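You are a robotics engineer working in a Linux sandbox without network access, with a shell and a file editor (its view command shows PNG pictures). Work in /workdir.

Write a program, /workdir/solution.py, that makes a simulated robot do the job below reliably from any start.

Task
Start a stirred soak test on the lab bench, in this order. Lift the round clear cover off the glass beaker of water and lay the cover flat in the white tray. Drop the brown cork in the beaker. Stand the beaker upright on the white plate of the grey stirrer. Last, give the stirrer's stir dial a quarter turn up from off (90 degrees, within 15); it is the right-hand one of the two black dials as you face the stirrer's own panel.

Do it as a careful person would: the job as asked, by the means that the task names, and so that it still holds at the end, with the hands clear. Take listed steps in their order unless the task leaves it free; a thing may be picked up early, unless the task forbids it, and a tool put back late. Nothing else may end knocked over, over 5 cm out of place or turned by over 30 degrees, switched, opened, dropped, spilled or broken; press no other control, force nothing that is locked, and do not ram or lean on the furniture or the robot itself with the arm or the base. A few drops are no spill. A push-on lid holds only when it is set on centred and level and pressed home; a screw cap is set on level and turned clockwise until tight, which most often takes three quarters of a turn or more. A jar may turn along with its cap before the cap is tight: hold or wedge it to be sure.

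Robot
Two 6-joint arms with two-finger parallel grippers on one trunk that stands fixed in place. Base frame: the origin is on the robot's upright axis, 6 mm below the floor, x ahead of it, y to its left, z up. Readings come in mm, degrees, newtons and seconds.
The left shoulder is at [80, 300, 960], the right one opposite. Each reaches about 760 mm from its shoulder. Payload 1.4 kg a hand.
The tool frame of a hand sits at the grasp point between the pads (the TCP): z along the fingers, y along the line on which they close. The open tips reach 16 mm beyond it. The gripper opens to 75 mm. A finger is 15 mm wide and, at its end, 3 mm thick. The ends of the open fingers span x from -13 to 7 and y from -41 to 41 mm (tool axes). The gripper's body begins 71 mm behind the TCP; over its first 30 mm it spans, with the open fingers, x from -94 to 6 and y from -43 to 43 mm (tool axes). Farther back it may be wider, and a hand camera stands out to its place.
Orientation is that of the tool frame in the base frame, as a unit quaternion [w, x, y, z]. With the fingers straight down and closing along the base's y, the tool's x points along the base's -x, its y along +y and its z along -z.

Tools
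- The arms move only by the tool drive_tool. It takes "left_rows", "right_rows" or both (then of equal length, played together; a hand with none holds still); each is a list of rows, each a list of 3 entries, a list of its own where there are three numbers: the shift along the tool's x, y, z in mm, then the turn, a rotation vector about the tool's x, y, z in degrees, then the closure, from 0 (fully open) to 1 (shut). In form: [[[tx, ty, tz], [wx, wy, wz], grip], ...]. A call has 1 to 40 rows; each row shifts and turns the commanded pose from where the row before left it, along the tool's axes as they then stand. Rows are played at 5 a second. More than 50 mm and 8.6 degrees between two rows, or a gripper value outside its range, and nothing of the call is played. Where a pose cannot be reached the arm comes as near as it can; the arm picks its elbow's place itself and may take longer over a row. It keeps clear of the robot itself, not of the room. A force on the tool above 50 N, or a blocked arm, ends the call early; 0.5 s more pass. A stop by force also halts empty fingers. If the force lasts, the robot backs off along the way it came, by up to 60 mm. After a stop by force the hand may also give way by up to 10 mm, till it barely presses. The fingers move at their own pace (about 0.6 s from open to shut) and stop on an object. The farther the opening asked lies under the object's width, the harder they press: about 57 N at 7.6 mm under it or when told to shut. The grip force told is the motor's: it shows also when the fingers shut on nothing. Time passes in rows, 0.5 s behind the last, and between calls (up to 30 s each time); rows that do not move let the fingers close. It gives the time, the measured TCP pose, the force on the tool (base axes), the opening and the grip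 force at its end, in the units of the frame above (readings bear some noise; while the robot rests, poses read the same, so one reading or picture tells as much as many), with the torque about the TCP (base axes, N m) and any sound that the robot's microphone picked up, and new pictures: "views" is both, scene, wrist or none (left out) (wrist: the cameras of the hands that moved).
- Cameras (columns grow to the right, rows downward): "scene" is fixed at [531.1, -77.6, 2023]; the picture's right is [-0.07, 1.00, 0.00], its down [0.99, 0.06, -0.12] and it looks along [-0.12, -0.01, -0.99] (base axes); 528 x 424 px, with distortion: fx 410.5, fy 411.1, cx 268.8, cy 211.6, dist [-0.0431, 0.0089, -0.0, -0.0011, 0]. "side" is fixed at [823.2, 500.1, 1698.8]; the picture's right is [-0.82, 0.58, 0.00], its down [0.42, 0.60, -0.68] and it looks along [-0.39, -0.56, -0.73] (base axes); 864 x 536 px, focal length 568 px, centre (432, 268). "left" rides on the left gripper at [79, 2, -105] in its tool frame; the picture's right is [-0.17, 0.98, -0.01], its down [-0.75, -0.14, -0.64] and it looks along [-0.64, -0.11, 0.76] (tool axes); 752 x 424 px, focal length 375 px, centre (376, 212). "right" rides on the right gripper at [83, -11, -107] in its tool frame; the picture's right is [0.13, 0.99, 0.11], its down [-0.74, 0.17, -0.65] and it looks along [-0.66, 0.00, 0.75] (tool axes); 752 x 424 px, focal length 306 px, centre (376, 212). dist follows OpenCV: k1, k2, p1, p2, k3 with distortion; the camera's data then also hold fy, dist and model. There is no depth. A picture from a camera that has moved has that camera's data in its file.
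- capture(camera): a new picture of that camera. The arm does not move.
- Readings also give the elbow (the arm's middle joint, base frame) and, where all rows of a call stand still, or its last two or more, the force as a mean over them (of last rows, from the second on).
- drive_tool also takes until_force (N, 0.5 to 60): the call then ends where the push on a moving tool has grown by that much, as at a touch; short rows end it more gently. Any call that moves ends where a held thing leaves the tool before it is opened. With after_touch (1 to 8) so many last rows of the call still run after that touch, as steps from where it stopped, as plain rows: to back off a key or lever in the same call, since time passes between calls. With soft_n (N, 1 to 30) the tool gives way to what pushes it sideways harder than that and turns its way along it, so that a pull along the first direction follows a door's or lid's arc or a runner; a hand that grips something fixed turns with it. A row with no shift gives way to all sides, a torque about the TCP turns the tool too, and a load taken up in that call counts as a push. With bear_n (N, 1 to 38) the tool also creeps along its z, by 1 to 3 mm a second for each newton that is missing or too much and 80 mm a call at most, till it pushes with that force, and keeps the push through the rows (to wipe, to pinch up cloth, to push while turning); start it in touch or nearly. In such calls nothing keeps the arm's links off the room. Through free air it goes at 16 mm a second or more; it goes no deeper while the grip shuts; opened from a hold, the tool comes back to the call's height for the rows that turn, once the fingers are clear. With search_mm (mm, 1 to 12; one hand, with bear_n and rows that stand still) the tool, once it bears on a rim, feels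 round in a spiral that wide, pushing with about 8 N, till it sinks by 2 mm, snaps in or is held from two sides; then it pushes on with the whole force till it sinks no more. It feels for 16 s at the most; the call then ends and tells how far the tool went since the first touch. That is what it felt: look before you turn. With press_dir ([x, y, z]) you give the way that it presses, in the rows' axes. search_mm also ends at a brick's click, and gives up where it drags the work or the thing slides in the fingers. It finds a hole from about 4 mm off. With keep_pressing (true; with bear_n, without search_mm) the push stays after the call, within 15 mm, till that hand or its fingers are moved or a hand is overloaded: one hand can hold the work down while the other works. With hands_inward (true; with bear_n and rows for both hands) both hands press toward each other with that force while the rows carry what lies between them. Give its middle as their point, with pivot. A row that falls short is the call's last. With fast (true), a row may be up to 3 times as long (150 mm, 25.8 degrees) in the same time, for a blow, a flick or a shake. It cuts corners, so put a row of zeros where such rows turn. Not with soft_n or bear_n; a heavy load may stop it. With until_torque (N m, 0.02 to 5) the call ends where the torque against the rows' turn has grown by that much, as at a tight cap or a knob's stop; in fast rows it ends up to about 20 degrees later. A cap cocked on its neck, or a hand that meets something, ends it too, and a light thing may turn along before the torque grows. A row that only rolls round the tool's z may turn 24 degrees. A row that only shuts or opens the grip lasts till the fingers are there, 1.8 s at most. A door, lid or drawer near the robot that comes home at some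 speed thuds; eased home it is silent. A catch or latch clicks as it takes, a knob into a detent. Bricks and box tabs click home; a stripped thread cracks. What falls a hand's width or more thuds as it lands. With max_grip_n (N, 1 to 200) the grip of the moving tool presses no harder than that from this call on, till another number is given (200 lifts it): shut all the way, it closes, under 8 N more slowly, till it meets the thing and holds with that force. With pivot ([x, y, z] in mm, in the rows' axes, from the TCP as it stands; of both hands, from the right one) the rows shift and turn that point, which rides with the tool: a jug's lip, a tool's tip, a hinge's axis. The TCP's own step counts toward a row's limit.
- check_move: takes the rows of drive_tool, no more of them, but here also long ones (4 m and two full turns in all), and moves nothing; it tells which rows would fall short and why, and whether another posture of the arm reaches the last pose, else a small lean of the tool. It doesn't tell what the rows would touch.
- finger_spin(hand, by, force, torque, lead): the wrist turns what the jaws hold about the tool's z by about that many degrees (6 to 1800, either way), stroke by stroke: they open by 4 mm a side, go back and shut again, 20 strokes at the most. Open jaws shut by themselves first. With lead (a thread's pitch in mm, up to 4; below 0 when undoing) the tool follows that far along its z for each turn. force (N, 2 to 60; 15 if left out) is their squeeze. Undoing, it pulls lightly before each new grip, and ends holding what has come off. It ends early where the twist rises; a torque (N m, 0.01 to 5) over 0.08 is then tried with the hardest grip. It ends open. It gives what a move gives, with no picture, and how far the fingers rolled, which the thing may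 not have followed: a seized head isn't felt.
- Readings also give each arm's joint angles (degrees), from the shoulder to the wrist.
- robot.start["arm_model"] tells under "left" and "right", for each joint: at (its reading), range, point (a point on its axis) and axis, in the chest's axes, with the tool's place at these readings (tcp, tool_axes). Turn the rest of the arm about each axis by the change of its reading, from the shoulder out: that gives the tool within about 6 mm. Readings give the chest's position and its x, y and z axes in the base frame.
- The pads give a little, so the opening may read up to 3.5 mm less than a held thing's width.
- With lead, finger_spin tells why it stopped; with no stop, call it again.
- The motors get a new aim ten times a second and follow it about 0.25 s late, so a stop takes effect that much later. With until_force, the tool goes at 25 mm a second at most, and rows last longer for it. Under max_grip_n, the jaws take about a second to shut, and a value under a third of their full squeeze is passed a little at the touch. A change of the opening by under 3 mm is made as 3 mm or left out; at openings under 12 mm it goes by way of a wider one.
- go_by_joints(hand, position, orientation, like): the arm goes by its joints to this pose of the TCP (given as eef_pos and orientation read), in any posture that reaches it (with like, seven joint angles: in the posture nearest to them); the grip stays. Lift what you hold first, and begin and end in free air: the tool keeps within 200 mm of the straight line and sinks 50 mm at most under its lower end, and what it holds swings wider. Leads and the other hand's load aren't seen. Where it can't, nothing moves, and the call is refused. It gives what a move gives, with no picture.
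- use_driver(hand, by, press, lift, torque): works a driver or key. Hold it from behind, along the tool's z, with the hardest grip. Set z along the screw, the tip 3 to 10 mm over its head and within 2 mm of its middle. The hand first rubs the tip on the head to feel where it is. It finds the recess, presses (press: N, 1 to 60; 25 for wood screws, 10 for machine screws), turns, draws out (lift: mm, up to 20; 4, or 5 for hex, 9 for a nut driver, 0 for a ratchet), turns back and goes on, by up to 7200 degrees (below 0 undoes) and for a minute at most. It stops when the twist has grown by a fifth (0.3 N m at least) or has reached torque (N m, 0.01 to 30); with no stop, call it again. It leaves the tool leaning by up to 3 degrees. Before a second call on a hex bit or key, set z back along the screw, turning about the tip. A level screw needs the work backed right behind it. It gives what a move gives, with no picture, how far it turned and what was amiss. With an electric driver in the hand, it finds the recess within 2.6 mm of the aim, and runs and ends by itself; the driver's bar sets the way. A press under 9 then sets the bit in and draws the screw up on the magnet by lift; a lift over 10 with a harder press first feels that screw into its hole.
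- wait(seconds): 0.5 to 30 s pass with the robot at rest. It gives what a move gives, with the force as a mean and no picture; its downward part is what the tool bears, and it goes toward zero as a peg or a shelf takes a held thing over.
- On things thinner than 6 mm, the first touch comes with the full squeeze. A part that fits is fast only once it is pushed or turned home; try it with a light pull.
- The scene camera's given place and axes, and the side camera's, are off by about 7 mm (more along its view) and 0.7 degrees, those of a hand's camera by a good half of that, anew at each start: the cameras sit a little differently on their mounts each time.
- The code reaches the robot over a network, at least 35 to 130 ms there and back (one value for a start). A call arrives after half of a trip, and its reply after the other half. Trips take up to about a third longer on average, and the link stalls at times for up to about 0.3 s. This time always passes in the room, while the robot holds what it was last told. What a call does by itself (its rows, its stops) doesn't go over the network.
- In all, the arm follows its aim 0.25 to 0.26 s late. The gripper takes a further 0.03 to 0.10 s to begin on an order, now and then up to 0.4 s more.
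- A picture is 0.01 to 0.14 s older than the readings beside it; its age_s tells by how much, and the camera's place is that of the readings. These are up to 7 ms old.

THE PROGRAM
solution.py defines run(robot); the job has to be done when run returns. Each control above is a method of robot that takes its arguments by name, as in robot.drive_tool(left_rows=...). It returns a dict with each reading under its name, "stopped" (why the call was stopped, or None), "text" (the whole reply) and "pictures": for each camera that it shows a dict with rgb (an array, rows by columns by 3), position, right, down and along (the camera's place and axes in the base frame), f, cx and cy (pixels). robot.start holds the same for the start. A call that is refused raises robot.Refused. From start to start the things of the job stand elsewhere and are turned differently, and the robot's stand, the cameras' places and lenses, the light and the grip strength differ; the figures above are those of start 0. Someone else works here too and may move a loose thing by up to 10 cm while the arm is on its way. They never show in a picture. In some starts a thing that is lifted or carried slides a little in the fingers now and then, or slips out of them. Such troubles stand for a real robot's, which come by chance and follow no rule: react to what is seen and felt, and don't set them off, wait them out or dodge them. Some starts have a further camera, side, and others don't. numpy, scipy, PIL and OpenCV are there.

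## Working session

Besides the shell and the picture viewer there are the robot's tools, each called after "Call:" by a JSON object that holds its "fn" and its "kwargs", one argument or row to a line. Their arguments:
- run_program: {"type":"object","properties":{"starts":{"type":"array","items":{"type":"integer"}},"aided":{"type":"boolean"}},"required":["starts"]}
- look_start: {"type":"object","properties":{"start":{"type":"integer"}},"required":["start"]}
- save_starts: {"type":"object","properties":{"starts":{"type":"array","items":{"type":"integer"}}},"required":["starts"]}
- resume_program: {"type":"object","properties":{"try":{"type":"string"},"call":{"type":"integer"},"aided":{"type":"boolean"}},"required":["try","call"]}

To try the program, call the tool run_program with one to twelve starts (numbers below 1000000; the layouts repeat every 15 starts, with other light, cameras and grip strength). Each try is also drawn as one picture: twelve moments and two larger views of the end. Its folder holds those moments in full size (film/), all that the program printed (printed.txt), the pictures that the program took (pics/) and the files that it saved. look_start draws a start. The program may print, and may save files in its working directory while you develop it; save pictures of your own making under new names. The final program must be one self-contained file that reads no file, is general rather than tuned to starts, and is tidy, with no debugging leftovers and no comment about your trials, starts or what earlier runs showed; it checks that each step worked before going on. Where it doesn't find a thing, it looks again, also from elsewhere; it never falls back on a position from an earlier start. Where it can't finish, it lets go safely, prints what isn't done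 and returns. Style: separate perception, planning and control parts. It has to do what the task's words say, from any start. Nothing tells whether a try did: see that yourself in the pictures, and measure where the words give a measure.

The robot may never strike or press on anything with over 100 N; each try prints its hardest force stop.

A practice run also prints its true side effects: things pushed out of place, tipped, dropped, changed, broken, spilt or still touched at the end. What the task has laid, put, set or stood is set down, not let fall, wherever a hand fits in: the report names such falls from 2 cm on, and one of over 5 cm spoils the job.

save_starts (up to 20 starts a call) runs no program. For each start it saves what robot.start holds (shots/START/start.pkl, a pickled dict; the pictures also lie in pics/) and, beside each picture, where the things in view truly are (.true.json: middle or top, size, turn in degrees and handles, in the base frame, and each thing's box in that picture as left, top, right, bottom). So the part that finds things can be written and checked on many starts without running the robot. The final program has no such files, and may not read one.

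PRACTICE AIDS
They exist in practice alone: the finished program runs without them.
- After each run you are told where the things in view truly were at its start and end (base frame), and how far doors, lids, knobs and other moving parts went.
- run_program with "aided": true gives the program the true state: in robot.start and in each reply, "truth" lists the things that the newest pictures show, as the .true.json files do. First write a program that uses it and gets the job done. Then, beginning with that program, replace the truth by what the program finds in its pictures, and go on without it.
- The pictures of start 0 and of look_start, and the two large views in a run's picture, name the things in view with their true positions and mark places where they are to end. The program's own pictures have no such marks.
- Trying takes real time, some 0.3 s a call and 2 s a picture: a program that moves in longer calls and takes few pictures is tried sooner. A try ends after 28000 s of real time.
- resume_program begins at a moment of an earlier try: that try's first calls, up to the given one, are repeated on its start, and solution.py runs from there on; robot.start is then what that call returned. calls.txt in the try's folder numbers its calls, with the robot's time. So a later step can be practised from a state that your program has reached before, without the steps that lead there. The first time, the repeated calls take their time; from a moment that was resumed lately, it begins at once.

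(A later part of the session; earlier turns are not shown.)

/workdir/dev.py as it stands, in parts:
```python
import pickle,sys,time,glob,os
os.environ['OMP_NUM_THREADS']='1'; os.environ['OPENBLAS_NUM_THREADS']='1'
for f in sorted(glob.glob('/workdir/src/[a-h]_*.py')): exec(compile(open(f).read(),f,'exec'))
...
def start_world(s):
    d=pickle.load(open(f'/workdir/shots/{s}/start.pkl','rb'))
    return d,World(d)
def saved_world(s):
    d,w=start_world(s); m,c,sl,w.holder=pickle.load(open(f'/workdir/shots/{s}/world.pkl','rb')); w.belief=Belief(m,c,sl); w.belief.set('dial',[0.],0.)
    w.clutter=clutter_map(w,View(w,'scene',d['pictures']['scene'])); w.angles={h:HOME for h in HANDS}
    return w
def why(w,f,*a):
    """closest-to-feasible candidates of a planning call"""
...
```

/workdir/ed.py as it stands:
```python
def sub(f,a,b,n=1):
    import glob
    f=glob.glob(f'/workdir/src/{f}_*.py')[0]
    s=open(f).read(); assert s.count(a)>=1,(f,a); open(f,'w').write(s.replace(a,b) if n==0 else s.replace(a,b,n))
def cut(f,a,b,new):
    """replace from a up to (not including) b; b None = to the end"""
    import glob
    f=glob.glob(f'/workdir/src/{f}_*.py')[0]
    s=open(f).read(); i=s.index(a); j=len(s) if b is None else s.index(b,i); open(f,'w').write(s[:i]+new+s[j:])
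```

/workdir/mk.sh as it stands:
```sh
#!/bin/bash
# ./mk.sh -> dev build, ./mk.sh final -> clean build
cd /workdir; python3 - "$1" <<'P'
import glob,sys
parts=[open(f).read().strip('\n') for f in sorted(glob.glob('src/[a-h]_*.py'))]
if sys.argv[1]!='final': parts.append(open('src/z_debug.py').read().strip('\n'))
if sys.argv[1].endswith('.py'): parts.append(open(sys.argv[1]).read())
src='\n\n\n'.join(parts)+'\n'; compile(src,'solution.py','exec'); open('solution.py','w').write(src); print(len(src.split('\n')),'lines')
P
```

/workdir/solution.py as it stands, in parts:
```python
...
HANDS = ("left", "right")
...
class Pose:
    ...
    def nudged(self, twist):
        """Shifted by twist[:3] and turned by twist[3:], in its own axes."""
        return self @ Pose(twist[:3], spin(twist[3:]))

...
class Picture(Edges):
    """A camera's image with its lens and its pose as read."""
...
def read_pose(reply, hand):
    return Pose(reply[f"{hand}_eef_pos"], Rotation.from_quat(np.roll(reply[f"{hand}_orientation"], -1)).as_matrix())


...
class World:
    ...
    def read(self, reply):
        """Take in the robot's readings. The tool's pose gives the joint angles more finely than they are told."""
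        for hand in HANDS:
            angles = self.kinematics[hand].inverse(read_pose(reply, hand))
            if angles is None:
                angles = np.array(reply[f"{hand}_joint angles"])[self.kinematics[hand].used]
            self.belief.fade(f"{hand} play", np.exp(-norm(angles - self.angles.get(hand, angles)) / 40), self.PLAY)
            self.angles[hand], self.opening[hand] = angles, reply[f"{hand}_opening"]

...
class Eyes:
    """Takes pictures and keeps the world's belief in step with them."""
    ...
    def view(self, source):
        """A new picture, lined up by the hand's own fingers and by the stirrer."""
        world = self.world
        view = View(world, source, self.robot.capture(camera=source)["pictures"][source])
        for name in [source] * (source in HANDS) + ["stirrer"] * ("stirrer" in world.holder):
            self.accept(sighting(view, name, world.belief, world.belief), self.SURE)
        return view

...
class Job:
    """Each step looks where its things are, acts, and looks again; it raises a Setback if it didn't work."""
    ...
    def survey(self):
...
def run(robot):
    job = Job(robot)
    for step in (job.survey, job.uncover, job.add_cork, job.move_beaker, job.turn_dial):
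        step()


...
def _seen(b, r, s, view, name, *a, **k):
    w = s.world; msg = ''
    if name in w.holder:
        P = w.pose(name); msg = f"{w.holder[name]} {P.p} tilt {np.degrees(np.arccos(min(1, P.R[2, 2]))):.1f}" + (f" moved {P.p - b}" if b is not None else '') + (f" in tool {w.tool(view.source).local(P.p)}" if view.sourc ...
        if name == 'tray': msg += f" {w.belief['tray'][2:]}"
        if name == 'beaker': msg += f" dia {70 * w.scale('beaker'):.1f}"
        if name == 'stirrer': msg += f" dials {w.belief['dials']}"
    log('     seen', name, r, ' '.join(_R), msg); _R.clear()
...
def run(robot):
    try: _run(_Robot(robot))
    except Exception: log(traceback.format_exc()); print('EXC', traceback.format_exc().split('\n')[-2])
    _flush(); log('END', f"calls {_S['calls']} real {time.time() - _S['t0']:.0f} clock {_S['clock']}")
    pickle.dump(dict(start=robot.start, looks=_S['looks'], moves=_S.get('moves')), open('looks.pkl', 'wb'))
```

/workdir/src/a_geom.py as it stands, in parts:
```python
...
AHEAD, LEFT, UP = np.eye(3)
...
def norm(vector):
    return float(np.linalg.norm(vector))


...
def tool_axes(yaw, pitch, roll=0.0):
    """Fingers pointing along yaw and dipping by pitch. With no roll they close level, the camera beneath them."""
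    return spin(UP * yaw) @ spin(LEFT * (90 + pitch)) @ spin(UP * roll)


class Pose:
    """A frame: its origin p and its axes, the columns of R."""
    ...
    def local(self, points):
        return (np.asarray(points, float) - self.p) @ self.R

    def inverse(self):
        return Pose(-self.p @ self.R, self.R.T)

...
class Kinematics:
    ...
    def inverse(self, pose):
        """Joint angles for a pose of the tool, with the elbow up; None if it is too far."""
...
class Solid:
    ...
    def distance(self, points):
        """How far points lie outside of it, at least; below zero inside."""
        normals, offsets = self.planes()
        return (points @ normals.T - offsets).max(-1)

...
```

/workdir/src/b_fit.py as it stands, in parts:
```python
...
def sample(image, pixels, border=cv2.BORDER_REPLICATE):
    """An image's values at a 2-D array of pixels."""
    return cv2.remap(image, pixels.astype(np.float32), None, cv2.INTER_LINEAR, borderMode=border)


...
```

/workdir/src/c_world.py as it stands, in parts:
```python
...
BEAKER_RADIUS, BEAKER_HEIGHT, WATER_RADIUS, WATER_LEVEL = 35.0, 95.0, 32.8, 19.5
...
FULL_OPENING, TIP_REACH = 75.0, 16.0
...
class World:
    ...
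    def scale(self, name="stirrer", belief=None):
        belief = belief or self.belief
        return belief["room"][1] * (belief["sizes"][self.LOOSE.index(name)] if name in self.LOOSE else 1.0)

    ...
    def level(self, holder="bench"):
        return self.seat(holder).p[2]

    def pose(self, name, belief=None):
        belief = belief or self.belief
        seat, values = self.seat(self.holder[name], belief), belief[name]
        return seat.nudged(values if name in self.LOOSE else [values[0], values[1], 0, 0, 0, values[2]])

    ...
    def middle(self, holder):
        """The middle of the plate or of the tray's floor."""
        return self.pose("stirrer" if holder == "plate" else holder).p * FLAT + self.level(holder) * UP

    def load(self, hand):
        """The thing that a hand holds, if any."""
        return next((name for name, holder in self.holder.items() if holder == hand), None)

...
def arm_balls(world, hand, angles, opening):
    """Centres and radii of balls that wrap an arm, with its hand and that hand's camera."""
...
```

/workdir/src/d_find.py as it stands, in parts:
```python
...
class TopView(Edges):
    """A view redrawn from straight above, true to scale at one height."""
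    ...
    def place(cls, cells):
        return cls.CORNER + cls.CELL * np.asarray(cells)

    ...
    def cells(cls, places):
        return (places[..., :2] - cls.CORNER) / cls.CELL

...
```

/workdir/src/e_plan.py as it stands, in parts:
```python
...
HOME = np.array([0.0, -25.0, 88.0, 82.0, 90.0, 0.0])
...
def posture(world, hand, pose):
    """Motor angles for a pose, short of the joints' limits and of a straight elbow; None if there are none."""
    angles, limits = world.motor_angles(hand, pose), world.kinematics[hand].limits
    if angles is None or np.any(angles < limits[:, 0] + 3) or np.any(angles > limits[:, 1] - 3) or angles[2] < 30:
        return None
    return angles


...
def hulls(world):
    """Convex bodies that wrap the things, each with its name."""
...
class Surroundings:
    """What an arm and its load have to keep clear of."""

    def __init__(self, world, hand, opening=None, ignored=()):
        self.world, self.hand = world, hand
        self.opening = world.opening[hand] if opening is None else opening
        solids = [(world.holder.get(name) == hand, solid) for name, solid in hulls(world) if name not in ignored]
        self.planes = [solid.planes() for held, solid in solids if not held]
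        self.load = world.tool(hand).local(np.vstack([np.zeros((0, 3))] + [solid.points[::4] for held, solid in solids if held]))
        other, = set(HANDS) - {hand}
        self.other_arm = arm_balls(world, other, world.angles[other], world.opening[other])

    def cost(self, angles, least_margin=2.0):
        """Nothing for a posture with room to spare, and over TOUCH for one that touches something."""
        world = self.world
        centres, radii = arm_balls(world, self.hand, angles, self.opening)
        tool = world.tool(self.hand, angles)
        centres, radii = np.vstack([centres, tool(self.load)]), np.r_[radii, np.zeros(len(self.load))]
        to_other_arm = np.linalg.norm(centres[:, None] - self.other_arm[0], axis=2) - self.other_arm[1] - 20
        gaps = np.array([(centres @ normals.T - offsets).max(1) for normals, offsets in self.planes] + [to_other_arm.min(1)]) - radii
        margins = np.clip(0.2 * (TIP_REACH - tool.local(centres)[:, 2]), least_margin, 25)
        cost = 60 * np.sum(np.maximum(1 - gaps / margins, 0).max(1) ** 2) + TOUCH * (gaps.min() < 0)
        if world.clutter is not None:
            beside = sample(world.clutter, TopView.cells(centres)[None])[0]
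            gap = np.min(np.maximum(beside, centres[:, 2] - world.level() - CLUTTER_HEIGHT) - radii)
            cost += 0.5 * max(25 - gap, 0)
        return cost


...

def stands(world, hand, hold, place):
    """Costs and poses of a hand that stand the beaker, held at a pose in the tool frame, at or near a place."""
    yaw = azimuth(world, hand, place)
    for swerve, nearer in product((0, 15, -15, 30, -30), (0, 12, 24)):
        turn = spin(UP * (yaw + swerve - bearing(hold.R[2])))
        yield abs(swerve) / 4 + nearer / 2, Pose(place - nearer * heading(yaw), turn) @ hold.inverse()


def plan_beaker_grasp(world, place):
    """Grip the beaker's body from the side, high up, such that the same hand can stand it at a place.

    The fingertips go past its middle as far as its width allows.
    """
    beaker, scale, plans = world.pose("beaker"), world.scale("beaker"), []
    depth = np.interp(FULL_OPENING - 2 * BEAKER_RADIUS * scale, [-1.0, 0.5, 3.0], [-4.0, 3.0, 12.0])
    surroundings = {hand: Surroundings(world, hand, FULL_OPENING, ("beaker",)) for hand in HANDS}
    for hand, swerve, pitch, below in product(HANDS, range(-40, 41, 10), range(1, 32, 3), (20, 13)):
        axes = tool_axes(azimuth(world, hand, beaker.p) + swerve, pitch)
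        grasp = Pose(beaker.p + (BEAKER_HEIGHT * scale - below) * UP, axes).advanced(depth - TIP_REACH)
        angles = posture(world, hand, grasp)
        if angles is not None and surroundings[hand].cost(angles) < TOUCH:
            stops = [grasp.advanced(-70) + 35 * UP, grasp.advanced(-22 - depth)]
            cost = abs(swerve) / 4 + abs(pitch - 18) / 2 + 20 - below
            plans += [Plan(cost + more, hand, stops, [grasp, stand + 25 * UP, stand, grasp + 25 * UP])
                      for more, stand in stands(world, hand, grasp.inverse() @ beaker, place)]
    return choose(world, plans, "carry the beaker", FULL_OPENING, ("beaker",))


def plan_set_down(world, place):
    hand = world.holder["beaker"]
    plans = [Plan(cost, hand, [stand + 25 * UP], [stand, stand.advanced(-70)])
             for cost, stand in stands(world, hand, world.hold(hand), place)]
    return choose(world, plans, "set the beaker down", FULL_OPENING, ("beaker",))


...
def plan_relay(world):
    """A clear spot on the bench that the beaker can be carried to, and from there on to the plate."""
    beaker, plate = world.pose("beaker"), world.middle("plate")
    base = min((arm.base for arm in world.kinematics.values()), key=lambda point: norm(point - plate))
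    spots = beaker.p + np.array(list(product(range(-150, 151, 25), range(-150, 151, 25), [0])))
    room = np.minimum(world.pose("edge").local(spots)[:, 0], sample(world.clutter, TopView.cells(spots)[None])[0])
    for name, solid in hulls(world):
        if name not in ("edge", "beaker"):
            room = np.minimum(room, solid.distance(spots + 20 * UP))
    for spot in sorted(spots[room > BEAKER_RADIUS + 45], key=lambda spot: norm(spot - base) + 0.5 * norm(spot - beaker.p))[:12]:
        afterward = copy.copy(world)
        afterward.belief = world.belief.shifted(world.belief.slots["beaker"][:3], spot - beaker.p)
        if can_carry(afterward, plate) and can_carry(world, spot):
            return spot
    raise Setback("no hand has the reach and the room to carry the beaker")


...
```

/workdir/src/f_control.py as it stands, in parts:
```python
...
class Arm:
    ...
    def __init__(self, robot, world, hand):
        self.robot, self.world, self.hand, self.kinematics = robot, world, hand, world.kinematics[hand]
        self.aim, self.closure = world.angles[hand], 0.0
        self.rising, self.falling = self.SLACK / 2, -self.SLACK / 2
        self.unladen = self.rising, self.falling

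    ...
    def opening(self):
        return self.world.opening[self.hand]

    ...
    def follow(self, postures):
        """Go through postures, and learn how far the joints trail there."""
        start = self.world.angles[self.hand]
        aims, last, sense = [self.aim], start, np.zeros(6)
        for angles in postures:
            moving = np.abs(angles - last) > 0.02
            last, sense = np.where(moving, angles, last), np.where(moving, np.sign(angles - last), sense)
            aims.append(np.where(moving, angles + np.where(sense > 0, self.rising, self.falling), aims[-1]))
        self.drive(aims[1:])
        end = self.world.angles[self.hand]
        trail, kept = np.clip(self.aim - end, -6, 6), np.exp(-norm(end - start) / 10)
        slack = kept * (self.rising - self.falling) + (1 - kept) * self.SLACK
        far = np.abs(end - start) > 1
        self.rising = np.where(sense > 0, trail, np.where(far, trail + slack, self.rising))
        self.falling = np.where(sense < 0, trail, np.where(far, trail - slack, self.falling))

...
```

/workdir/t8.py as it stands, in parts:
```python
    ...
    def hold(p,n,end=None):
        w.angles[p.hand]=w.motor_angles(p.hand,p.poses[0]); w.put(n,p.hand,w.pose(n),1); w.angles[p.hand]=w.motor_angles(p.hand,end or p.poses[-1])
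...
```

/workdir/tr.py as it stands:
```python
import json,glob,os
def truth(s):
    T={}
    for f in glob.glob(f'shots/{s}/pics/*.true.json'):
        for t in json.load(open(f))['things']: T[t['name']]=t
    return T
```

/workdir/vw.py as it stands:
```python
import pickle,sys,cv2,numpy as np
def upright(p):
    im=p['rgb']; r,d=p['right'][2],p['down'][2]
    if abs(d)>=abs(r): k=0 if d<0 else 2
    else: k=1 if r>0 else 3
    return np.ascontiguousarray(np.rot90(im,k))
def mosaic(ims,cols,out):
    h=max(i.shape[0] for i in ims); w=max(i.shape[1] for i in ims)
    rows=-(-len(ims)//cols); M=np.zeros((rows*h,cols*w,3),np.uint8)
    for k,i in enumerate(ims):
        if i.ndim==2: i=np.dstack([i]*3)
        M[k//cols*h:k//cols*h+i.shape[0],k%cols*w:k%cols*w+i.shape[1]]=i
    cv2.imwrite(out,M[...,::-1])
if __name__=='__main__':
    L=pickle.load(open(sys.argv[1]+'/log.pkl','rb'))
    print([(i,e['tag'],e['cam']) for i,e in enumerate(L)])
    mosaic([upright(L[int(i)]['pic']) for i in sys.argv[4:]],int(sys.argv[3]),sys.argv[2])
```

```bash
cd /workdir && cat > t11.py <<'E'
from dev import *
for s in (11,1,0):
    w=saved_world(s); del w.holder['cover'],w.holder['cork']; T=truth(s)
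    beaker, plate = w.pose("beaker"), w.middle("plate"); print(s,beaker.p,T['lab beaker']['centre'],plate,T['plate']['top'],w.pose('edge').local(beaker.p),w.pose('stirrer').local(beaker.p))
    spots = beaker.p + np.array(list(product(range(-150, 151, 25), range(-150, 151, 25), [0])))
    room = np.minimum(w.pose("edge").local(spots)[:, 0], sample(w.clutter, TopView.cells(spots)[None])[0])
    for name, solid in hulls(w):
        if name not in ("edge", "beaker"): room = np.minimum(room, solid.distance(spots + 20 * UP))
    if s==11: print(room.reshape(13,13)[:8].round().astype(int))
    sc=w.scale('beaker')
    for z,n in ((w.level()+95*sc-20,'bench'),(w.level()+95*sc+5,'lifted'),(w.level('plate')+95*sc+5,'over plate')):
        print('  ',n,[(p,max(r for r in range(500,820,2) if posture(w,'left',Pose([60+r,300,z],tool_axes(0,p))) is not None)) for p in (1,7,10,13,16,19,22,25)])
E
python3 t11.py
```

```text
11 [ 679.32 -129.57  848.12] [681.0, -126.0, 900.0] [743.6   53.98 944.41] [744.0, 56.0, 950.0] [ 170.1  -185.77    0.  ] [-106.12 -162.97    0.  ]
[[ 20  20  20  20  20  20  20  20  20  20  20  20  20]
 [ 45  45  45  45  45  45  45  45  45  39  33  28  27]
 [ 65  68  70  69  54  39  51  53  43  19  17  22  24]
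 [ 40  44  47  50  34  30  50  29  23  17  12   6   0]
 [ 15  19  22  26  15  33  36  31   7  -7 -11 -11 -11]
 [  2  -2  -2   1   5  21  36  37  13 -11 -11 -11 -11]
 [ 27  23  20   2  15  40  56  43  19  -5 -11 -11 -11]
 [ 51  48  23  -2  19  44  68  49  25   1 -11 -11 -11]]
   bench [(1, 770), (7, 762), (10, 758), (13, 752), (16, 744), (19, 738), (22, 728), (25, 720)]
   lifted [(1, 768), (7, 760), (10, 754), (13, 748), (16, 740), (19, 732), (22, 724), (25, 714)]
   over plate [(1, 754), (7, 740), (10, 732), (13, 722), (16, 712), (19, 702), (22, 690), (25, 678)]
1 [ 661.36 -142.17  839.01] [660.0, -138.0, 885.0] [696.06  44.37 934.64] [695.0, 48.0, 935.0] [ 181.49 -189.27    0.  ] [   2.91 -189.72    0.  ]
   bench [(1, 770), (7, 762), (10, 758), (13, 752), (16, 746), (19, 738), (22, 730), (25, 722)]
   lifted [(1, 770), (7, 762), (10, 756), (13, 750), (16, 742), (19, 734), (22, 726), (25, 716)]
   over plate [(1, 756), (7, 742), (10, 736), (13, 726), (16, 716), (19, 706), (22, 696), (25, 684)]
0 [ 650.56 -138.9   936.97] [646.0, -151.0, 985.0] [ 703.02   62.82 1043.  ] [698.0, 51.0, 1040.0] [ 204.77 -205.83    0.  ] [ -23.34 -207.12    0.  ]
   bench [(1, 758), (7, 746), (10, 738), (13, 730), (16, 722), (19, 712), (22, 700), (25, 688)]
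   lifted [(1, 752), (7, 738), (10, 730), (13, 722), (16, 712), (19, 700), (22, 690), (25, 678)]
   over plate [(1, 712), (7, 690), (10, 680), (13, 666), (16, 654), (19, 640), (22, 624), (25, 608)]
```

```bash
cd /workdir && python3 - <<'E'
from ed import *
sub('e','''    for spot in sorted(spots[room > BEAKER_RADIUS + 45], key=lambda spot: norm(spot - base) + 0.5 * norm(spot - beaker.p))[:12]:
''','''    costs = np.linalg.norm(spots - base, axis=1) + 0.3 * np.linalg.norm(spots - beaker.p, axis=1) - 2 * np.minimum(room, 80)
    for spot in [spots[index] for index in np.argsort(costs) if room[index] > BEAKER_RADIUS + 18][:12]:
''')
sub('e','range(-150, 151, 25), range(-150, 151, 25)','range(-160, 161, 20), range(-160, 161, 20)')
sub('e','def stands(world, hand, hold, place):','def stands(world, hand, hold, place, leeway):')
sub('e','at or near a place."""','at a place or a little short of it."""')
sub('e','(0, 15, -15, 30, -30), (0, 12, 24))','(0, 15, -15, 30, -30), range(0, leeway + 1, 8))')
sub('e','grasp.inverse() @ beaker, place)]','grasp.inverse() @ beaker, place, 24)]')
sub('e','world.hold(hand), place)]','world.hold(hand), place, 40)]')
E
python3 t8.py 0 11 1 9 2>&1| sed 's/pinch.*| drop/drop/' | sort -n; ./mk.sh
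```

```text
                                                           ~~~~~~~~~~^^^
                          ~~~~~^^^^^^^^^^^^^^^^^^^^^^^^^^^^^^^^^^^^^^^^^^^^^^^^^^^
                    ~~~~^^^^^^^^^^^^^^^
           ~~~~~~~~~~~~~~~~~~~~~~~~~~~~~~~~~~~~~~~~~~~~~~~~~~~~~~~^^
    if not can_carry(w,legs[0][1]): legs.insert(0,('bench',plan_relay(w))); out.append(f"RELAY {legs[0][1]-w.pose('beaker').p}")
    raise Setback("no hand has the reach and the room to carry the beaker")
    raise self._value
    result = (True, func(*args, **kwds))
    return list(map(*args))
    return self._map_async(func, iterable, mapstar, chunksize).get()
    with mp.Pool(2) as P: P.map(one,[int(a) for a in sys.argv[1:]] or range(15),1)
  File "/workdir/src/e_plan.py", line 272, in plan_relay
  File "/workdir/t8.py", line 28, in one
  File "/workdir/t8.py", line 33, in <module>
"""
"""
0 drop l c43 y15 p5 r0 | beaker l c55 y10 p10 r0 | set l c12 y0 p10 r-0 | dial r c0 y-45 p9 r0 |
The above exception was the direct cause of the following exception:
Traceback (most recent call last):
Traceback (most recent call last):
dev.Setback: no hand has the reach and the room to carry the beaker
dev.Setback: no hand has the reach and the room to carry the beaker
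multiprocessing.pool.RemoteTraceback: 
9 drop l c35 y15 p15 r0 | beaker l c38 y20 p16 r0 | set l c27 y-15 p16 r0 | dial l c13 y23 p9 r0 |
1745 lines
```

Call:
{"fn": "run_program", "kwargs": {
  "starts": [0,3,11],
  "aided": true
}}

```text
start 0: the program ran to its end; ended at 10 s after 8 calls; force stops 0; side effects: none; picture: runs/008_start0/film.png
truly, at the start (base frame, mm): sample pot lid middle [644.0, -151.0, 1038.0], turned -174.0 degrees; white weighing tray top [582.0, -381.0, 939.0], turned 99.0 degrees; agglomerate cork middle [606.0, 256.0, 947.0], turned 173.0 degrees; lab beaker middle [646.0, -151.0, 985.0], turned -174.0 degrees; plate top [698.0, 51.0, 1040.0], turned -98.0 degrees; stirrer plate stir dial middle [527.0, 28.0, 987.0], turned to 0.0 degrees (shut 0.0, open 180.0); stirrer plate heat dial middle [541.0, 122.0, 987.0], turned to 270.0 degrees (shut 270.0, open 0.0); lab bottle middle [618.0, 432.0, 1003.0], turned -48.0 degrees; weighing tray middle [582.0, -381.0, 951.0], turned 99.0 degrees; wet bench left drawer middle [693.0, 346.0, 816.0], slid to 0.0 (shut 0.0, open 350.0); wet bench right drawer middle [613.0, -313.0, 816.0], slid to -0.0 (shut 0.0, open 350.0); cap middle [618.0, 432.0, 1064.0], turned -48.0 degrees; water jug middle [490.0, -572.0, 1012.0], turned -57.0 degrees; stirrer plate middle [682.0, 53.0, 988.0], turned -98.0 degrees; sponge middle [675.0, 632.0, 952.0]
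truly, at the end (base frame, mm): sample pot lid middle [644.0, -151.0, 1038.0], turned -174.0 degrees; white weighing tray top [582.0, -381.0, 939.0], turned 99.0 degrees; agglomerate cork middle [606.0, 256.0, 947.0], turned 173.0 degrees; lab beaker middle [646.0, -151.0, 985.0], turned -174.0 degrees; plate top [698.0, 51.0, 1040.0], turned -98.0 degrees; stirrer plate stir dial middle [527.0, 28.0, 987.0], turned to 0.0 degrees (shut 0.0, open 180.0); stirrer plate heat dial middle [541.0, 122.0, 987.0], turned to 270.0 degrees (shut 270.0, open 0.0); water jug middle [490.0, -572.0, 1012.0], turned -57.0 degrees; cap middle [618.0, 432.0, 1064.0], turned -48.0 degrees; weighing tray middle [582.0, -381.0, 951.0], turned 99.0 degrees; lab bottle middle [618.0, 432.0, 1003.0], turned -48.0 degrees
truly, parts that move: stirrer plate stir dial turns from 0 (shut) to 180 (open) degrees: 0 at the start, 0 to 0 on the way, 0 at the end; stirrer plate heat dial turns from 270 (shut) to 0 (open) degrees: 270 at the start, 270 to 270 on the way, 270 at the end; wet bench left drawer slides from 0 (shut) to 350 (open) mm: 0 at the start, 0 to 0 on the way, 0 at the end; wet bench right drawer slides from 0 (shut) to 350 (open) mm: -0 at the start, -0 to -0 on the way, -0 at the end
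EXC AttributeError: 'list' object has no attribute 'source'

start 3: the program ran to its end; ended at 11 s after 8 calls; force stops 0; side effects: none; picture: runs/008_start3/film.png
truly, at the start (base frame, mm): sample pot lid middle [489.0, -512.0, 1059.0], turned 146.0 degrees; white weighing tray top [258.0, -638.0, 958.0], turned -119.0 degrees; agglomerate cork middle [680.0, -145.0, 967.0], turned 140.0 degrees; lab beaker middle [491.0, -513.0, 1005.0], turned 146.0 degrees; plate top [637.0, -387.0, 1062.0], turned -137.0 degrees; stirrer plate stir dial middle [486.0, -297.0, 1008.0], turned to 0.0 degrees (shut 0.0, open 180.0); weighing tray middle [258.0, -638.0, 970.0], turned -119.0 degrees; wet bench right drawer middle [373.0, -638.0, 833.0], slid to -0.0 (shut 0.0, open 357.0); water jug middle [120.0, -807.0, 1031.0], turned 177.0 degrees; stirrer plate heat dial middle [556.0, -231.0, 1008.0], turned to 270.0 degrees (shut 270.0, open 0.0); stirrer plate middle [625.0, -374.0, 1008.0], turned -137.0 degrees
truly, at the end (base frame, mm): sample pot lid middle [489.0, -512.0, 1059.0], turned 146.0 degrees; white weighing tray top [258.0, -638.0, 958.0], turned -119.0 degrees; agglomerate cork middle [680.0, -145.0, 967.0], turned 140.0 degrees; lab beaker middle [491.0, -513.0, 1005.0], turned 146.0 degrees; plate top [637.0, -387.0, 1062.0], turned -137.0 degrees; stirrer plate stir dial middle [486.0, -297.0, 1008.0], turned to 0.0 degrees (shut 0.0, open 180.0); stirrer plate heat dial middle [556.0, -231.0, 1008.0], turned to 270.0 degrees (shut 270.0, open 0.0); weighing tray middle [258.0, -638.0, 970.0], turned -119.0 degrees; stirrer plate middle [625.0, -374.0, 1008.0], turned -137.0 degrees
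truly, parts that move: stirrer plate stir dial turns from 0 (shut) to 180 (open) degrees: 0 at the start, 0 to 0 on the way, 0 at the end; wet bench right drawer slides from 0 (shut) to 357 (open) mm: -0 at the start, -0 to -0 on the way, -0 at the end; stirrer plate heat dial turns from 270 (shut) to 0 (open) degrees: 270 at the start, 270 to 270 on the way, 270 at the end
EXC AttributeError: 'list' object has no attribute 'source'

start 11: the program ran to its end; ended at 11 s after 8 calls; force stops 0; side effects: none; picture: runs/008_start11/film.png
truly, at the start (base frame, mm): sample pot lid middle [680.0, -127.0, 948.0], turned -169.0 degrees; white weighing tray top [714.0, -281.0, 858.0], turned 82.0 degrees; agglomerate cork middle [618.0, 242.0, 865.0], turned 180.0 degrees; lab beaker middle [681.0, -126.0, 900.0], turned -169.0 degrees; plate top [744.0, 56.0, 950.0], turned -77.0 degrees; stirrer plate stir dial middle [607.0, -22.0, 902.0], turned to 0.0 degrees (shut 0.0, open 180.0); lab bottle middle [603.0, 405.0, 917.0], turned -114.0 degrees; cap middle [603.0, 405.0, 973.0], turned -114.0 degrees; stirrer plate heat dial middle [587.0, 63.0, 902.0], turned to 270.0 degrees (shut 270.0, open 0.0); weighing tray middle [714.0, -281.0, 868.0], turned 82.0 degrees; wet bench left drawer middle [687.0, 333.0, 745.0], slid to 0.0 (shut 0.0, open 319.0); wet bench right drawer middle [686.0, -273.0, 745.0], slid to -0.0 (shut 0.0, open 319.0); water jug middle [600.0, -575.0, 929.0], turned -37.0 degrees; sponge middle [642.0, 589.0, 870.0]; stirrer plate middle [729.0, 52.0, 902.0], turned -77.0 degrees
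truly, at the end (base frame, mm): sample pot lid middle [680.0, -127.0, 948.0], turned -169.0 degrees; white weighing tray top [714.0, -281.0, 858.0], turned 82.0 degrees; agglomerate cork middle [618.0, 242.0, 865.0], turned 180.0 degrees; lab beaker middle [681.0, -126.0, 900.0], turned -169.0 degrees; plate top [744.0, 56.0, 950.0], turned -77.0 degrees; stirrer plate stir dial middle [607.0, -22.0, 902.0], turned to 0.0 degrees (shut 0.0, open 180.0); cap middle [603.0, 405.0, 973.0], turned -114.0 degrees; lab bottle middle [603.0, 405.0, 917.0], turned -114.0 degrees
truly, parts that move: stirrer plate stir dial turns from 0 (shut) to 180 (open) degrees: 0 at the start, 0 to 0 on the way, 0 at the end; stirrer plate heat dial turns from 270 (shut) to 0 (open) degrees: 270 at the start, 270 to 270 on the way, 270 at the end; wet bench left drawer slides from 0 (shut) to 319 (open) mm: 0 at the start, 0 to 0 on the way, 0 at the end; wet bench right drawer slides from 0 (shut) to 319 (open) mm: -0 at the start, -0 to -0 on the way, -0 at the end
EXC AttributeError: 'list' object has no attribute 'source'
```

```bash
cd /workdir && python3 - <<'E'
from ed import *
sub('z',"if view.source in HANDS else '')","if getattr(view, 'source', 0) in HANDS else '')")
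E
grep -h zero runs/008_*/out.txt; cat > dry.py <<'E'
"""dry run of solution.py: ideal arms, perception stubbed after the survey. dry.py START"""
import os,sys,pickle
os.environ['OMP_NUM_THREADS']='1'
s=int(sys.argv[1]); start=pickle.load(open(f'shots/{s}/start.pkl','rb')); src=open('solution.py').read()
os.makedirs('/tmp/dry',exist_ok=True); os.chdir('/tmp/dry'); exec(compile(src,'/workdir/solution.py','exec'))
class Fake:
    class Refused(Exception): pass
    def __init__(s): s.start=start; s.r=dict(start); s.r.update(stopped=None,text=''); s.m={h:read_pose(start,h).inverse()@Picture(start['pictures'][h]).pose for h in HANDS}
    def put(s,h,P): s.r[h+'_eef_pos']=P.p.tolist(); s.r[h+'_orientation']=np.roll(Rotation.from_matrix(P.R).as_quat(),1).tolist()
    def drive_tool(s,**k):
        for h in HANDS:
            if h+'_rows' in k:
                P=read_pose(s.r,h); assert len(k[h+'_rows'])<=40
                for t,w,g in k[h+'_rows']: assert norm(t)<50 and norm(w)<8.6; P=P.nudged([*t,*w])
                s.put(h,P); o=s.r[h+'_opening']; s.r[h+'_opening']=75*(1-g) if g<1 else {26:4,64:41,75:70}.get(round(o),o)
        return dict(s.r)
    def go_by_joints(s,**k): return dict(s.r)
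    def wait(s,**k): return dict(s.r)
    def capture(s,camera):
        p=dict(start['pictures'][camera])
        if camera in HANDS: C=read_pose(s.r,camera)@s.m[camera]; p.update(position=C.p,right=C.R[:,0],down=C.R[:,1],along=C.R[:,2],rgb=p['rgb']*0+99)
        return dict(pictures={camera:p})
_f=fit; live=[True]
class O:
    def support(s): return .8
def fit(v,n,b,g): return _f(v,n,b,g) if live[0] and v.source=='scene' else (v.world.belief if n==['dial'] else b,O())
_s=Job.survey
def sv(s): _s(s); live[0]=False
_scan=scan; scan=lambda v,*a: _scan(v,*a) if v.source=='scene' else []
Job.survey=sv; Eyes.sees_cork_afloat=lambda *a:True
run(Fake()); print(os.popen("grep -E 'SETBACK|END|PLAN' out.txt | cut -c1-60 | uniq | tail -${N:-3}; grep -A30 Traceback out.txt | grep -v '~\\|\\^' | tail -8").read())
E
cat > t11.py <<'E'
from dev import *
for s in (11,1):
    w=saved_world(s); del w.holder['cover'],w.holder['cork']
    _c=can_carry
    def cc(a,p):
        r=_c(a,p); print('  ',a.pose('beaker').p,p,r); return r
    can_carry=cc
    if not can_carry(w,w.middle('plate')):
        try: print(plan_relay(w))
        except Setback: why(w,plan_beaker_grasp,w.pose('beaker').p-[100,0,0])
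    can_carry=_c
E
python3 t11.py; ./mk.sh; python3 dry.py 3
```

```text
    zero left [-0.2  0.  -0.1  0.1 -0.2 -0.2] [-0.  -0.1 -0.5  0.5 -0.6 -0.3] None
    zero right [ 0.1  0.  -0.   0.1 -0.   0.1] [-0.  -0.2 -0.  -0.1 -0.  -0.1] None
    zero left [-0.   0.1 -0.1  0.   0.   0. ] [ 0.  -0.1 -0.4  0.2  0.1  0.1] None
    zero right [-0.   0.1 -0.2  0.1 -0.  -0. ] [ 0.  -0.3 -0.2  0.4 -0.2 -0.2] None
    zero left [ 0.1 -0.   0.  -0.3  0.1  0.1] [ 0.4  0.2 -0.4 -0.6  0.2  0.3] None
    zero right [ 0.6  0.1 -0.  -0.   0.3  0.2] [ 0.7 -0.2 -0.   0.   0.4  0.5] None
   [ 679.32 -129.57  848.12] [743.6   53.98 944.41] False
[ 579.32 -109.57  848.12]
   [ 661.36 -142.17  839.01] [696.06  44.37 934.64] True
1745 lines
EXC Setback: the right hand didn't get to its place
  PLAN turn the stir dial right c2 y-49 p19 r-0 0.0s
  SETBACK the right hand didn't get to its place
END calls 121 real 34 clock 0.0
    arm.creep(grasp, [1.5, 1.5, 1.0])
  File "/workdir/solution.py", line 1401, in creep
    self.settle(pose, tolerance)
  File "/workdir/solution.py", line 1394, in settle
    raise Setback(f"the {self.hand} hand didn't get to its place")
Setback: the right hand didn't get to its place

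END calls 121 real 34 clock 0.0
```

```bash
cd /workdir && python3 - <<'E'
from ed import *
sub('e','''    """What an arm and its load have to keep clear of."""''','''    """What an arm and its load have to keep clear of. The other arm waits at home."""''')
sub('e','arm_balls(world, other, world.angles[other], world.opening[other])','arm_balls(world, other, HOME, FULL_OPENING)')
E
python3 t8.py 11 1 2>&1| sed 's/pinch.*| drop/drop/' | tail -3; grep -B16 SETBACK /tmp/dry/out.txt | cut -c1-150
cat > t12.py <<'E'
import pickle,glob,numpy as np
np.set_printoptions(precision=2,suppress=True,linewidth=200)
import sys
for f in sorted(sum((glob.glob(f'runs/{a}/looks.pkl') for a in sys.argv[1:]),[])):
    M=pickle.load(open(f,'rb'))['moves']
    for h in ('left','right'):
        m=[x for x in M if x['hand']==h and not x['load']]
        if len(m)<8: continue
        tr=np.array([x['aim']-x['q'] for x in m]); d=np.array([x['q']-x['start'] for x in m]); n=np.array([x['n'] for x in m])[:,None]<7
        up=np.where((d>.15)&n,tr,np.nan); dn=np.where((d<-.15)&n,tr,np.nan)
        print(f[5:-10],h[0],len(m),'up',np.nanmean(up,0),np.nanstd(up,0),'dn',np.nanmean(dn,0),np.nanstd(dn,0))
E
python3 t12.py '007*' '006*' 2>/dev/null
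```

```text
1 drop l c51 y15 p10 r0 | beaker r c50 y20 p19 r0 | set r c38 y-15 p19 r-0 | dial r c0 y-48 p9 r0 |
11 drop l c44 y-0 p10 r0 | RELAY [-100.   20.    0.] beaker r c4 y0 p25 r0 | set r c0 y-0 p25 r-0 | beaker l c25 y0 p16 r0 5s | set l c23 y-0 p16 r0 | dial r c0 y-13 p9 r0 |
     seen stirrer True 0.80 bench [ 648.6 -394.6  950.5] tilt 0.0 moved [0. 0. 0.] in tool [-14.4  47.1 220.1] dials [-0.]
  PIC 28 right call 109 t 0
     anchors 0.80 0.80 [0. 0. 0. 0. 0. 0.] [0. 0. 0.] [0. 0. 0. 0. 0. 0.] [0. 0. 0. 0. 0. 0.]
     dial True 0.80 0.80 0.80 0.80 0.80 0.80 0.80 0.80 0.80 0.80 [-0.]
    r n3 at [ 474.5 -278.2 1021.6] miss [-1.1 -0.5  7.8] F [-0.3 -0.1 -0.1]
    r n3 at [ 481.7 -283.  1003.3] miss [ 0.9  0.3 -8. ] F [-0.3 -0.1 -0.1]
    r n2 at [ 482.2 -286.5 1017.9] miss [-1.1 -0.4  8. ] F [-0.3 -0.1 -0.1]
    r n2 at [ 484.2 -285.8 1001.9] miss [ 0.9  0.3 -8. ] F [-0.3 -0.1 -0.1]
    r n2 at [ 482.2 -286.5 1017.9] miss [-1.1 -0.4  8. ] F [-0.3 -0.1 -0.1]
    r n2 at [ 484.2 -285.8 1001.9] miss [ 0.9  0.3 -8. ] F [-0.3 -0.1 -0.1]
    r n2 at [ 482.2 -286.5 1017.9] miss [-1.1 -0.4  8. ] F [-0.3 -0.1 -0.1]
    r n2 at [ 484.2 -285.8 1001.9] miss [ 0.9  0.3 -8. ] F [-0.3 -0.1 -0.1]
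    r n2 at [ 482.2 -286.5 1017.9] miss [-1.1 -0.4  8. ] F [-0.3 -0.1 -0.1]
    r n2 at [ 484.2 -285.8 1001.9] miss [ 0.9  0.3 -8. ] F [-0.3 -0.1 -0.1]
    r n2 at [ 482.2 -286.5 1017.9] miss [-1.1 -0.4  8. ] F [-0.3 -0.1 -0.1]
    r n2 at [ 484.2 -285.8 1001.9] miss [ 0.9  0.3 -8. ] F [-0.3 -0.1 -0.1]
  SETBACK the right hand didn't get to its place
```

```bash
cd /workdir && sed -i "s/\['moves'\]/.get('moves') or []/" t12.py && python3 t12.py '007*' '006*' 2>&1 | grep -v -i warn | tail
```

```text
007_start12 l 30 up [0.19 0.74 0.35 0.54 0.19 0.1 ] [0.05 0.22 0.   0.31 0.06 0.08] dn [-0.3  -0.96 -0.75 -0.32 -0.39 -0.32] [0.12 0.03 0.31 0.23 0.22 0.21]
007_start12 r 15 up [ 0.18  0.79 -0.16  0.47  0.51  0.08] [0.05 0.13 0.   0.29 0.   0.07] dn [-0.14 -0.93 -0.66 -0.88 -0.18 -0.25] [0.1  0.   0.09 0.   0.07 0.03]
007_start3 r 16 up [ 0.03  0.16  0.42 -0.02  0.19  0.2 ] [0.16 0.19 0.36 0.87 0.3  0.06] dn [-0.35 -0.55 -0.1  -0.54 -0.52 -0.23] [0.16 0.   0.87 0.18 0.05 0.12]
```

```bash
cd /workdir && python3 - <<'E'
from ed import *
sub('f',"        far = np.abs(end - start) > 1\n","        far = np.abs(end - start) > np.where(sense == self.sense, 1, 3)\n        self.sense = np.where(sense == 0, self.sense, sense)\n")
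sub('f',"self.aim, self.closure = world.angles[hand], 0.0","self.aim, self.sense, self.closure = world.angles[hand], np.zeros(6), 0.0")
E
./mk.sh; python3 dry.py 3; python3 dry.py 11
```

```text
1746 lines
  PLAN set the beaker down right c0 y0 p19 r-0 0.0s
  PLAN turn the stir dial right c2 y-49 p19 r-0 0.0s
END calls 97 real 34 clock 0.0

  PLAN set the beaker down left c32 y-0 p16 r0 0.0s
  PLAN turn the stir dial right c1 y-13 p9 r0 0.0s
END calls 125 real 32 clock 0.0
```

Call:
{"fn": "run_program", "kwargs": {
  "starts": [0,3,11],
  "aided": true
}}

```text
start 0: the program ran to its end; ended at 219 s after 105 calls; force stops 0; side effects: beaker is still touched; picture: runs/009_start0/film.png
truly, at the start (base frame, mm): sample pot lid middle [644.0, -151.0, 1038.0], turned -174.0 degrees; white weighing tray top [582.0, -381.0, 939.0], turned 99.0 degrees; agglomerate cork middle [606.0, 256.0, 947.0], turned 173.0 degrees; lab beaker middle [646.0, -151.0, 985.0], turned -174.0 degrees; plate top [698.0, 51.0, 1040.0], turned -98.0 degrees; stirrer plate stir dial middle [527.0, 28.0, 987.0], turned to 0.0 degrees (shut 0.0, open 180.0); stirrer plate heat dial middle [541.0, 122.0, 987.0], turned to 270.0 degrees (shut 270.0, open 0.0); lab bottle middle [618.0, 432.0, 1003.0], turned -48.0 degrees; weighing tray middle [582.0, -381.0, 951.0], turned 99.0 degrees; wet bench left drawer middle [693.0, 346.0, 816.0], slid to 0.0 (shut 0.0, open 350.0); wet bench right drawer middle [613.0, -313.0, 816.0], slid to -0.0 (shut 0.0, open 350.0); cap middle [618.0, 432.0, 1064.0], turned -48.0 degrees; water jug middle [490.0, -572.0, 1012.0], turned -57.0 degrees; stirrer plate middle [682.0, 53.0, 988.0], turned -98.0 degrees; sponge middle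 [675.0, 632.0, 952.0]
truly, at the end (base frame, mm): sample pot lid middle [587.0, -376.0, 942.0], turned 159.0 degrees; white weighing tray top [582.0, -381.0, 939.0], turned 99.0 degrees; agglomerate cork middle [689.0, 60.0, 1078.0], turned 7.0 degrees; lab beaker middle [690.0, 54.0, 1100.0], turned -159.0 degrees; plate top [698.0, 51.0, 1040.0], turned -98.0 degrees; stirrer plate stir dial middle [527.0, 28.0, 987.0], turned to 0.0 degrees (shut 0.0, open 180.0); stirrer plate middle [682.0, 53.0, 988.0], turned -98.0 degrees; stirrer plate heat dial middle [541.0, 122.0, 987.0], turned to 270.0 degrees (shut 270.0, open 0.0); water jug middle [490.0, -572.0, 1012.0], turned -57.0 degrees; cap middle [618.0, 432.0, 1064.0], turned -48.0 degrees; weighing tray middle [582.0, -381.0, 951.0], turned 99.0 degrees; lab bottle middle [618.0, 432.0, 1003.0], turned -48.0 degrees; wet bench left drawer middle [693.0, 346.0, 816.0], slid to 0.0 (shut 0.0, open 350.0)
truly, parts that move: stirrer plate stir dial turns from 0 (shut) to 180 (open) degrees: 0 at the start, 0 to 0 on the way, 0 at the end; stirrer plate heat dial turns from 270 (shut) to 0 (open) degrees: 270 at the start, 270 to 270 on the way, 270 at the end; wet bench left drawer slides from 0 (shut) to 350 (open) mm: 0 at the start, 0 to 0 on the way, 0 at the end; wet bench right drawer slides from 0 (shut) to 350 (open) mm: -0 at the start, -0 to -0 on the way, -0 at the end; lab balance tare button slides from 0 (shut) to 2 (open) mm: -0 at the start, -0 to -0 on the way, -0 at the end; lab balance side door slides from 0 (shut) to 114 (open) mm: 0 at the start, 0 to 0 on the way, 0 at the end
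EXC <run_path>.Setback: the stirrer isn't where it was

start 3: the program ran to its end; ended at 223 s after 102 calls; force stops 0; side effects: none; picture: runs/009_start3/film.png
truly, at the start (base frame, mm): sample pot lid middle [489.0, -512.0, 1059.0], turned 146.0 degrees; white weighing tray top [258.0, -638.0, 958.0], turned -119.0 degrees; agglomerate cork middle [680.0, -145.0, 967.0], turned 140.0 degrees; lab beaker middle [491.0, -513.0, 1005.0], turned 146.0 degrees; plate top [637.0, -387.0, 1062.0], turned -137.0 degrees; stirrer plate stir dial middle [486.0, -297.0, 1008.0], turned to 0.0 degrees (shut 0.0, open 180.0); weighing tray middle [258.0, -638.0, 970.0], turned -119.0 degrees; wet bench right drawer middle [373.0, -638.0, 833.0], slid to -0.0 (shut 0.0, open 357.0); water jug middle [120.0, -807.0, 1031.0], turned 177.0 degrees; stirrer plate heat dial middle [556.0, -231.0, 1008.0], turned to 270.0 degrees (shut 270.0, open 0.0); stirrer plate middle [625.0, -374.0, 1008.0], turned -137.0 degrees
truly, at the end (base frame, mm): sample pot lid middle [262.0, -647.0, 961.0], turned 109.0 degrees; white weighing tray top [258.0, -638.0, 958.0], turned -119.0 degrees; agglomerate cork middle [636.0, -382.0, 1091.0], turned 173.0 degrees; lab beaker middle [642.0, -388.0, 1113.0], turned 148.0 degrees; plate top [637.0, -387.0, 1062.0], turned -137.0 degrees; stirrer plate stir dial middle [486.0, -297.0, 1008.0], turned to 90.1 degrees (shut 0.0, open 180.0); stirrer plate heat dial middle [556.0, -231.0, 1008.0], turned to 270.0 degrees (shut 270.0, open 0.0); weighing tray middle [258.0, -638.0, 970.0], turned -119.0 degrees; stirrer plate middle [625.0, -374.0, 1008.0], turned -137.0 degrees
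truly, parts that move: stirrer plate stir dial turns from 0 (shut) to 180 (open) degrees: 0 at the start, 0 to 90.1 on the way, 90.1 at the end; wet bench right drawer slides from 0 (shut) to 357 (open) mm: -0 at the start, -0 to -0 on the way, -0 at the end; stirrer plate heat dial turns from 270 (shut) to 0 (open) degrees: 270 at the start, 270 to 270 on the way, 270 at the end; lab balance tare button slides from 0 (shut) to 2 (open) mm: -0 at the start, -0 to -0 on the way, -0 at the end; wet bench left drawer slides from 0 (shut) to 357 (open) mm: 0 at the start, 0 to 0 on the way, 0 at the end

start 11: the program ran to its end; ended at 247 s after 107 calls; force stops 0; side effects: beaker is still touched; picture: runs/009_start11/film.png
truly, at the start (base frame, mm): sample pot lid middle [680.0, -127.0, 948.0], turned -169.0 degrees; white weighing tray top [714.0, -281.0, 858.0], turned 82.0 degrees; agglomerate cork middle [618.0, 242.0, 865.0], turned 180.0 degrees; lab beaker middle [681.0, -126.0, 900.0], turned -169.0 degrees; plate top [744.0, 56.0, 950.0], turned -77.0 degrees; stirrer plate stir dial middle [607.0, -22.0, 902.0], turned to 0.0 degrees (shut 0.0, open 180.0); lab bottle middle [603.0, 405.0, 917.0], turned -114.0 degrees; cap middle [603.0, 405.0, 973.0], turned -114.0 degrees; stirrer plate heat dial middle [587.0, 63.0, 902.0], turned to 270.0 degrees (shut 270.0, open 0.0); weighing tray middle [714.0, -281.0, 868.0], turned 82.0 degrees; wet bench left drawer middle [687.0, 333.0, 745.0], slid to 0.0 (shut 0.0, open 319.0); wet bench right drawer middle [686.0, -273.0, 745.0], slid to -0.0 (shut 0.0, open 319.0); water jug middle [600.0, -575.0, 929.0], turned -37.0 degrees; sponge middle [642.0, 589.0, 870.0]; stirrer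 plate middle [729.0, 52.0, 902.0], turned -77.0 degrees
truly, at the end (base frame, mm): sample pot lid middle [722.0, -280.0, 860.0], turned 176.0 degrees; white weighing tray top [714.0, -281.0, 858.0], turned 82.0 degrees; agglomerate cork middle [711.0, 67.0, 976.0], turned 137.0 degrees; lab beaker middle [707.0, 74.0, 996.0], turned -166.0 degrees; plate top [744.0, 56.0, 950.0], turned -77.0 degrees; stirrer plate stir dial middle [607.0, -22.0, 902.0], turned to 0.0 degrees (shut 0.0, open 180.0); stirrer plate middle [729.0, 52.0, 902.0], turned -77.0 degrees; stirrer plate heat dial middle [587.0, 63.0, 902.0], turned to 270.0 degrees (shut 270.0, open 0.0); cap middle [603.0, 405.0, 973.0], turned -114.0 degrees; lab bottle middle [603.0, 405.0, 917.0], turned -114.0 degrees; wet bench left drawer middle [687.0, 333.0, 745.0], slid to 0.0 (shut 0.0, open 319.0); funnel middle [1005.0, 286.0, 919.0], turned -47.0 degrees; weighing tray middle [714.0, -281.0, 868.0], turned 82.0 degrees
truly, parts that move: stirrer plate stir dial turns from 0 (shut) to 180 (open) degrees: 0 at the start, 0 to 0 on the way, 0 at the end; stirrer plate heat dial turns from 270 (shut) to 0 (open) degrees: 270 at the start, 270 to 270 on the way, 270 at the end; wet bench left drawer slides from 0 (shut) to 319 (open) mm: 0 at the start, 0 to 0 on the way, 0 at the end; wet bench right drawer slides from 0 (shut) to 319 (open) mm: -0 at the start, -0 to -0 on the way, -0 at the end; lab balance tare button slides from 0 (shut) to 2 (open) mm: -0 at the start, -0 to -0 on the way, -0 at the end; lab balance side door slides from 0 (shut) to 104 (open) mm: 0 at the start, 0 to 0 on the way, 0 at the end
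EXC <run_path>.Setback: the stirrer isn't where it was
```

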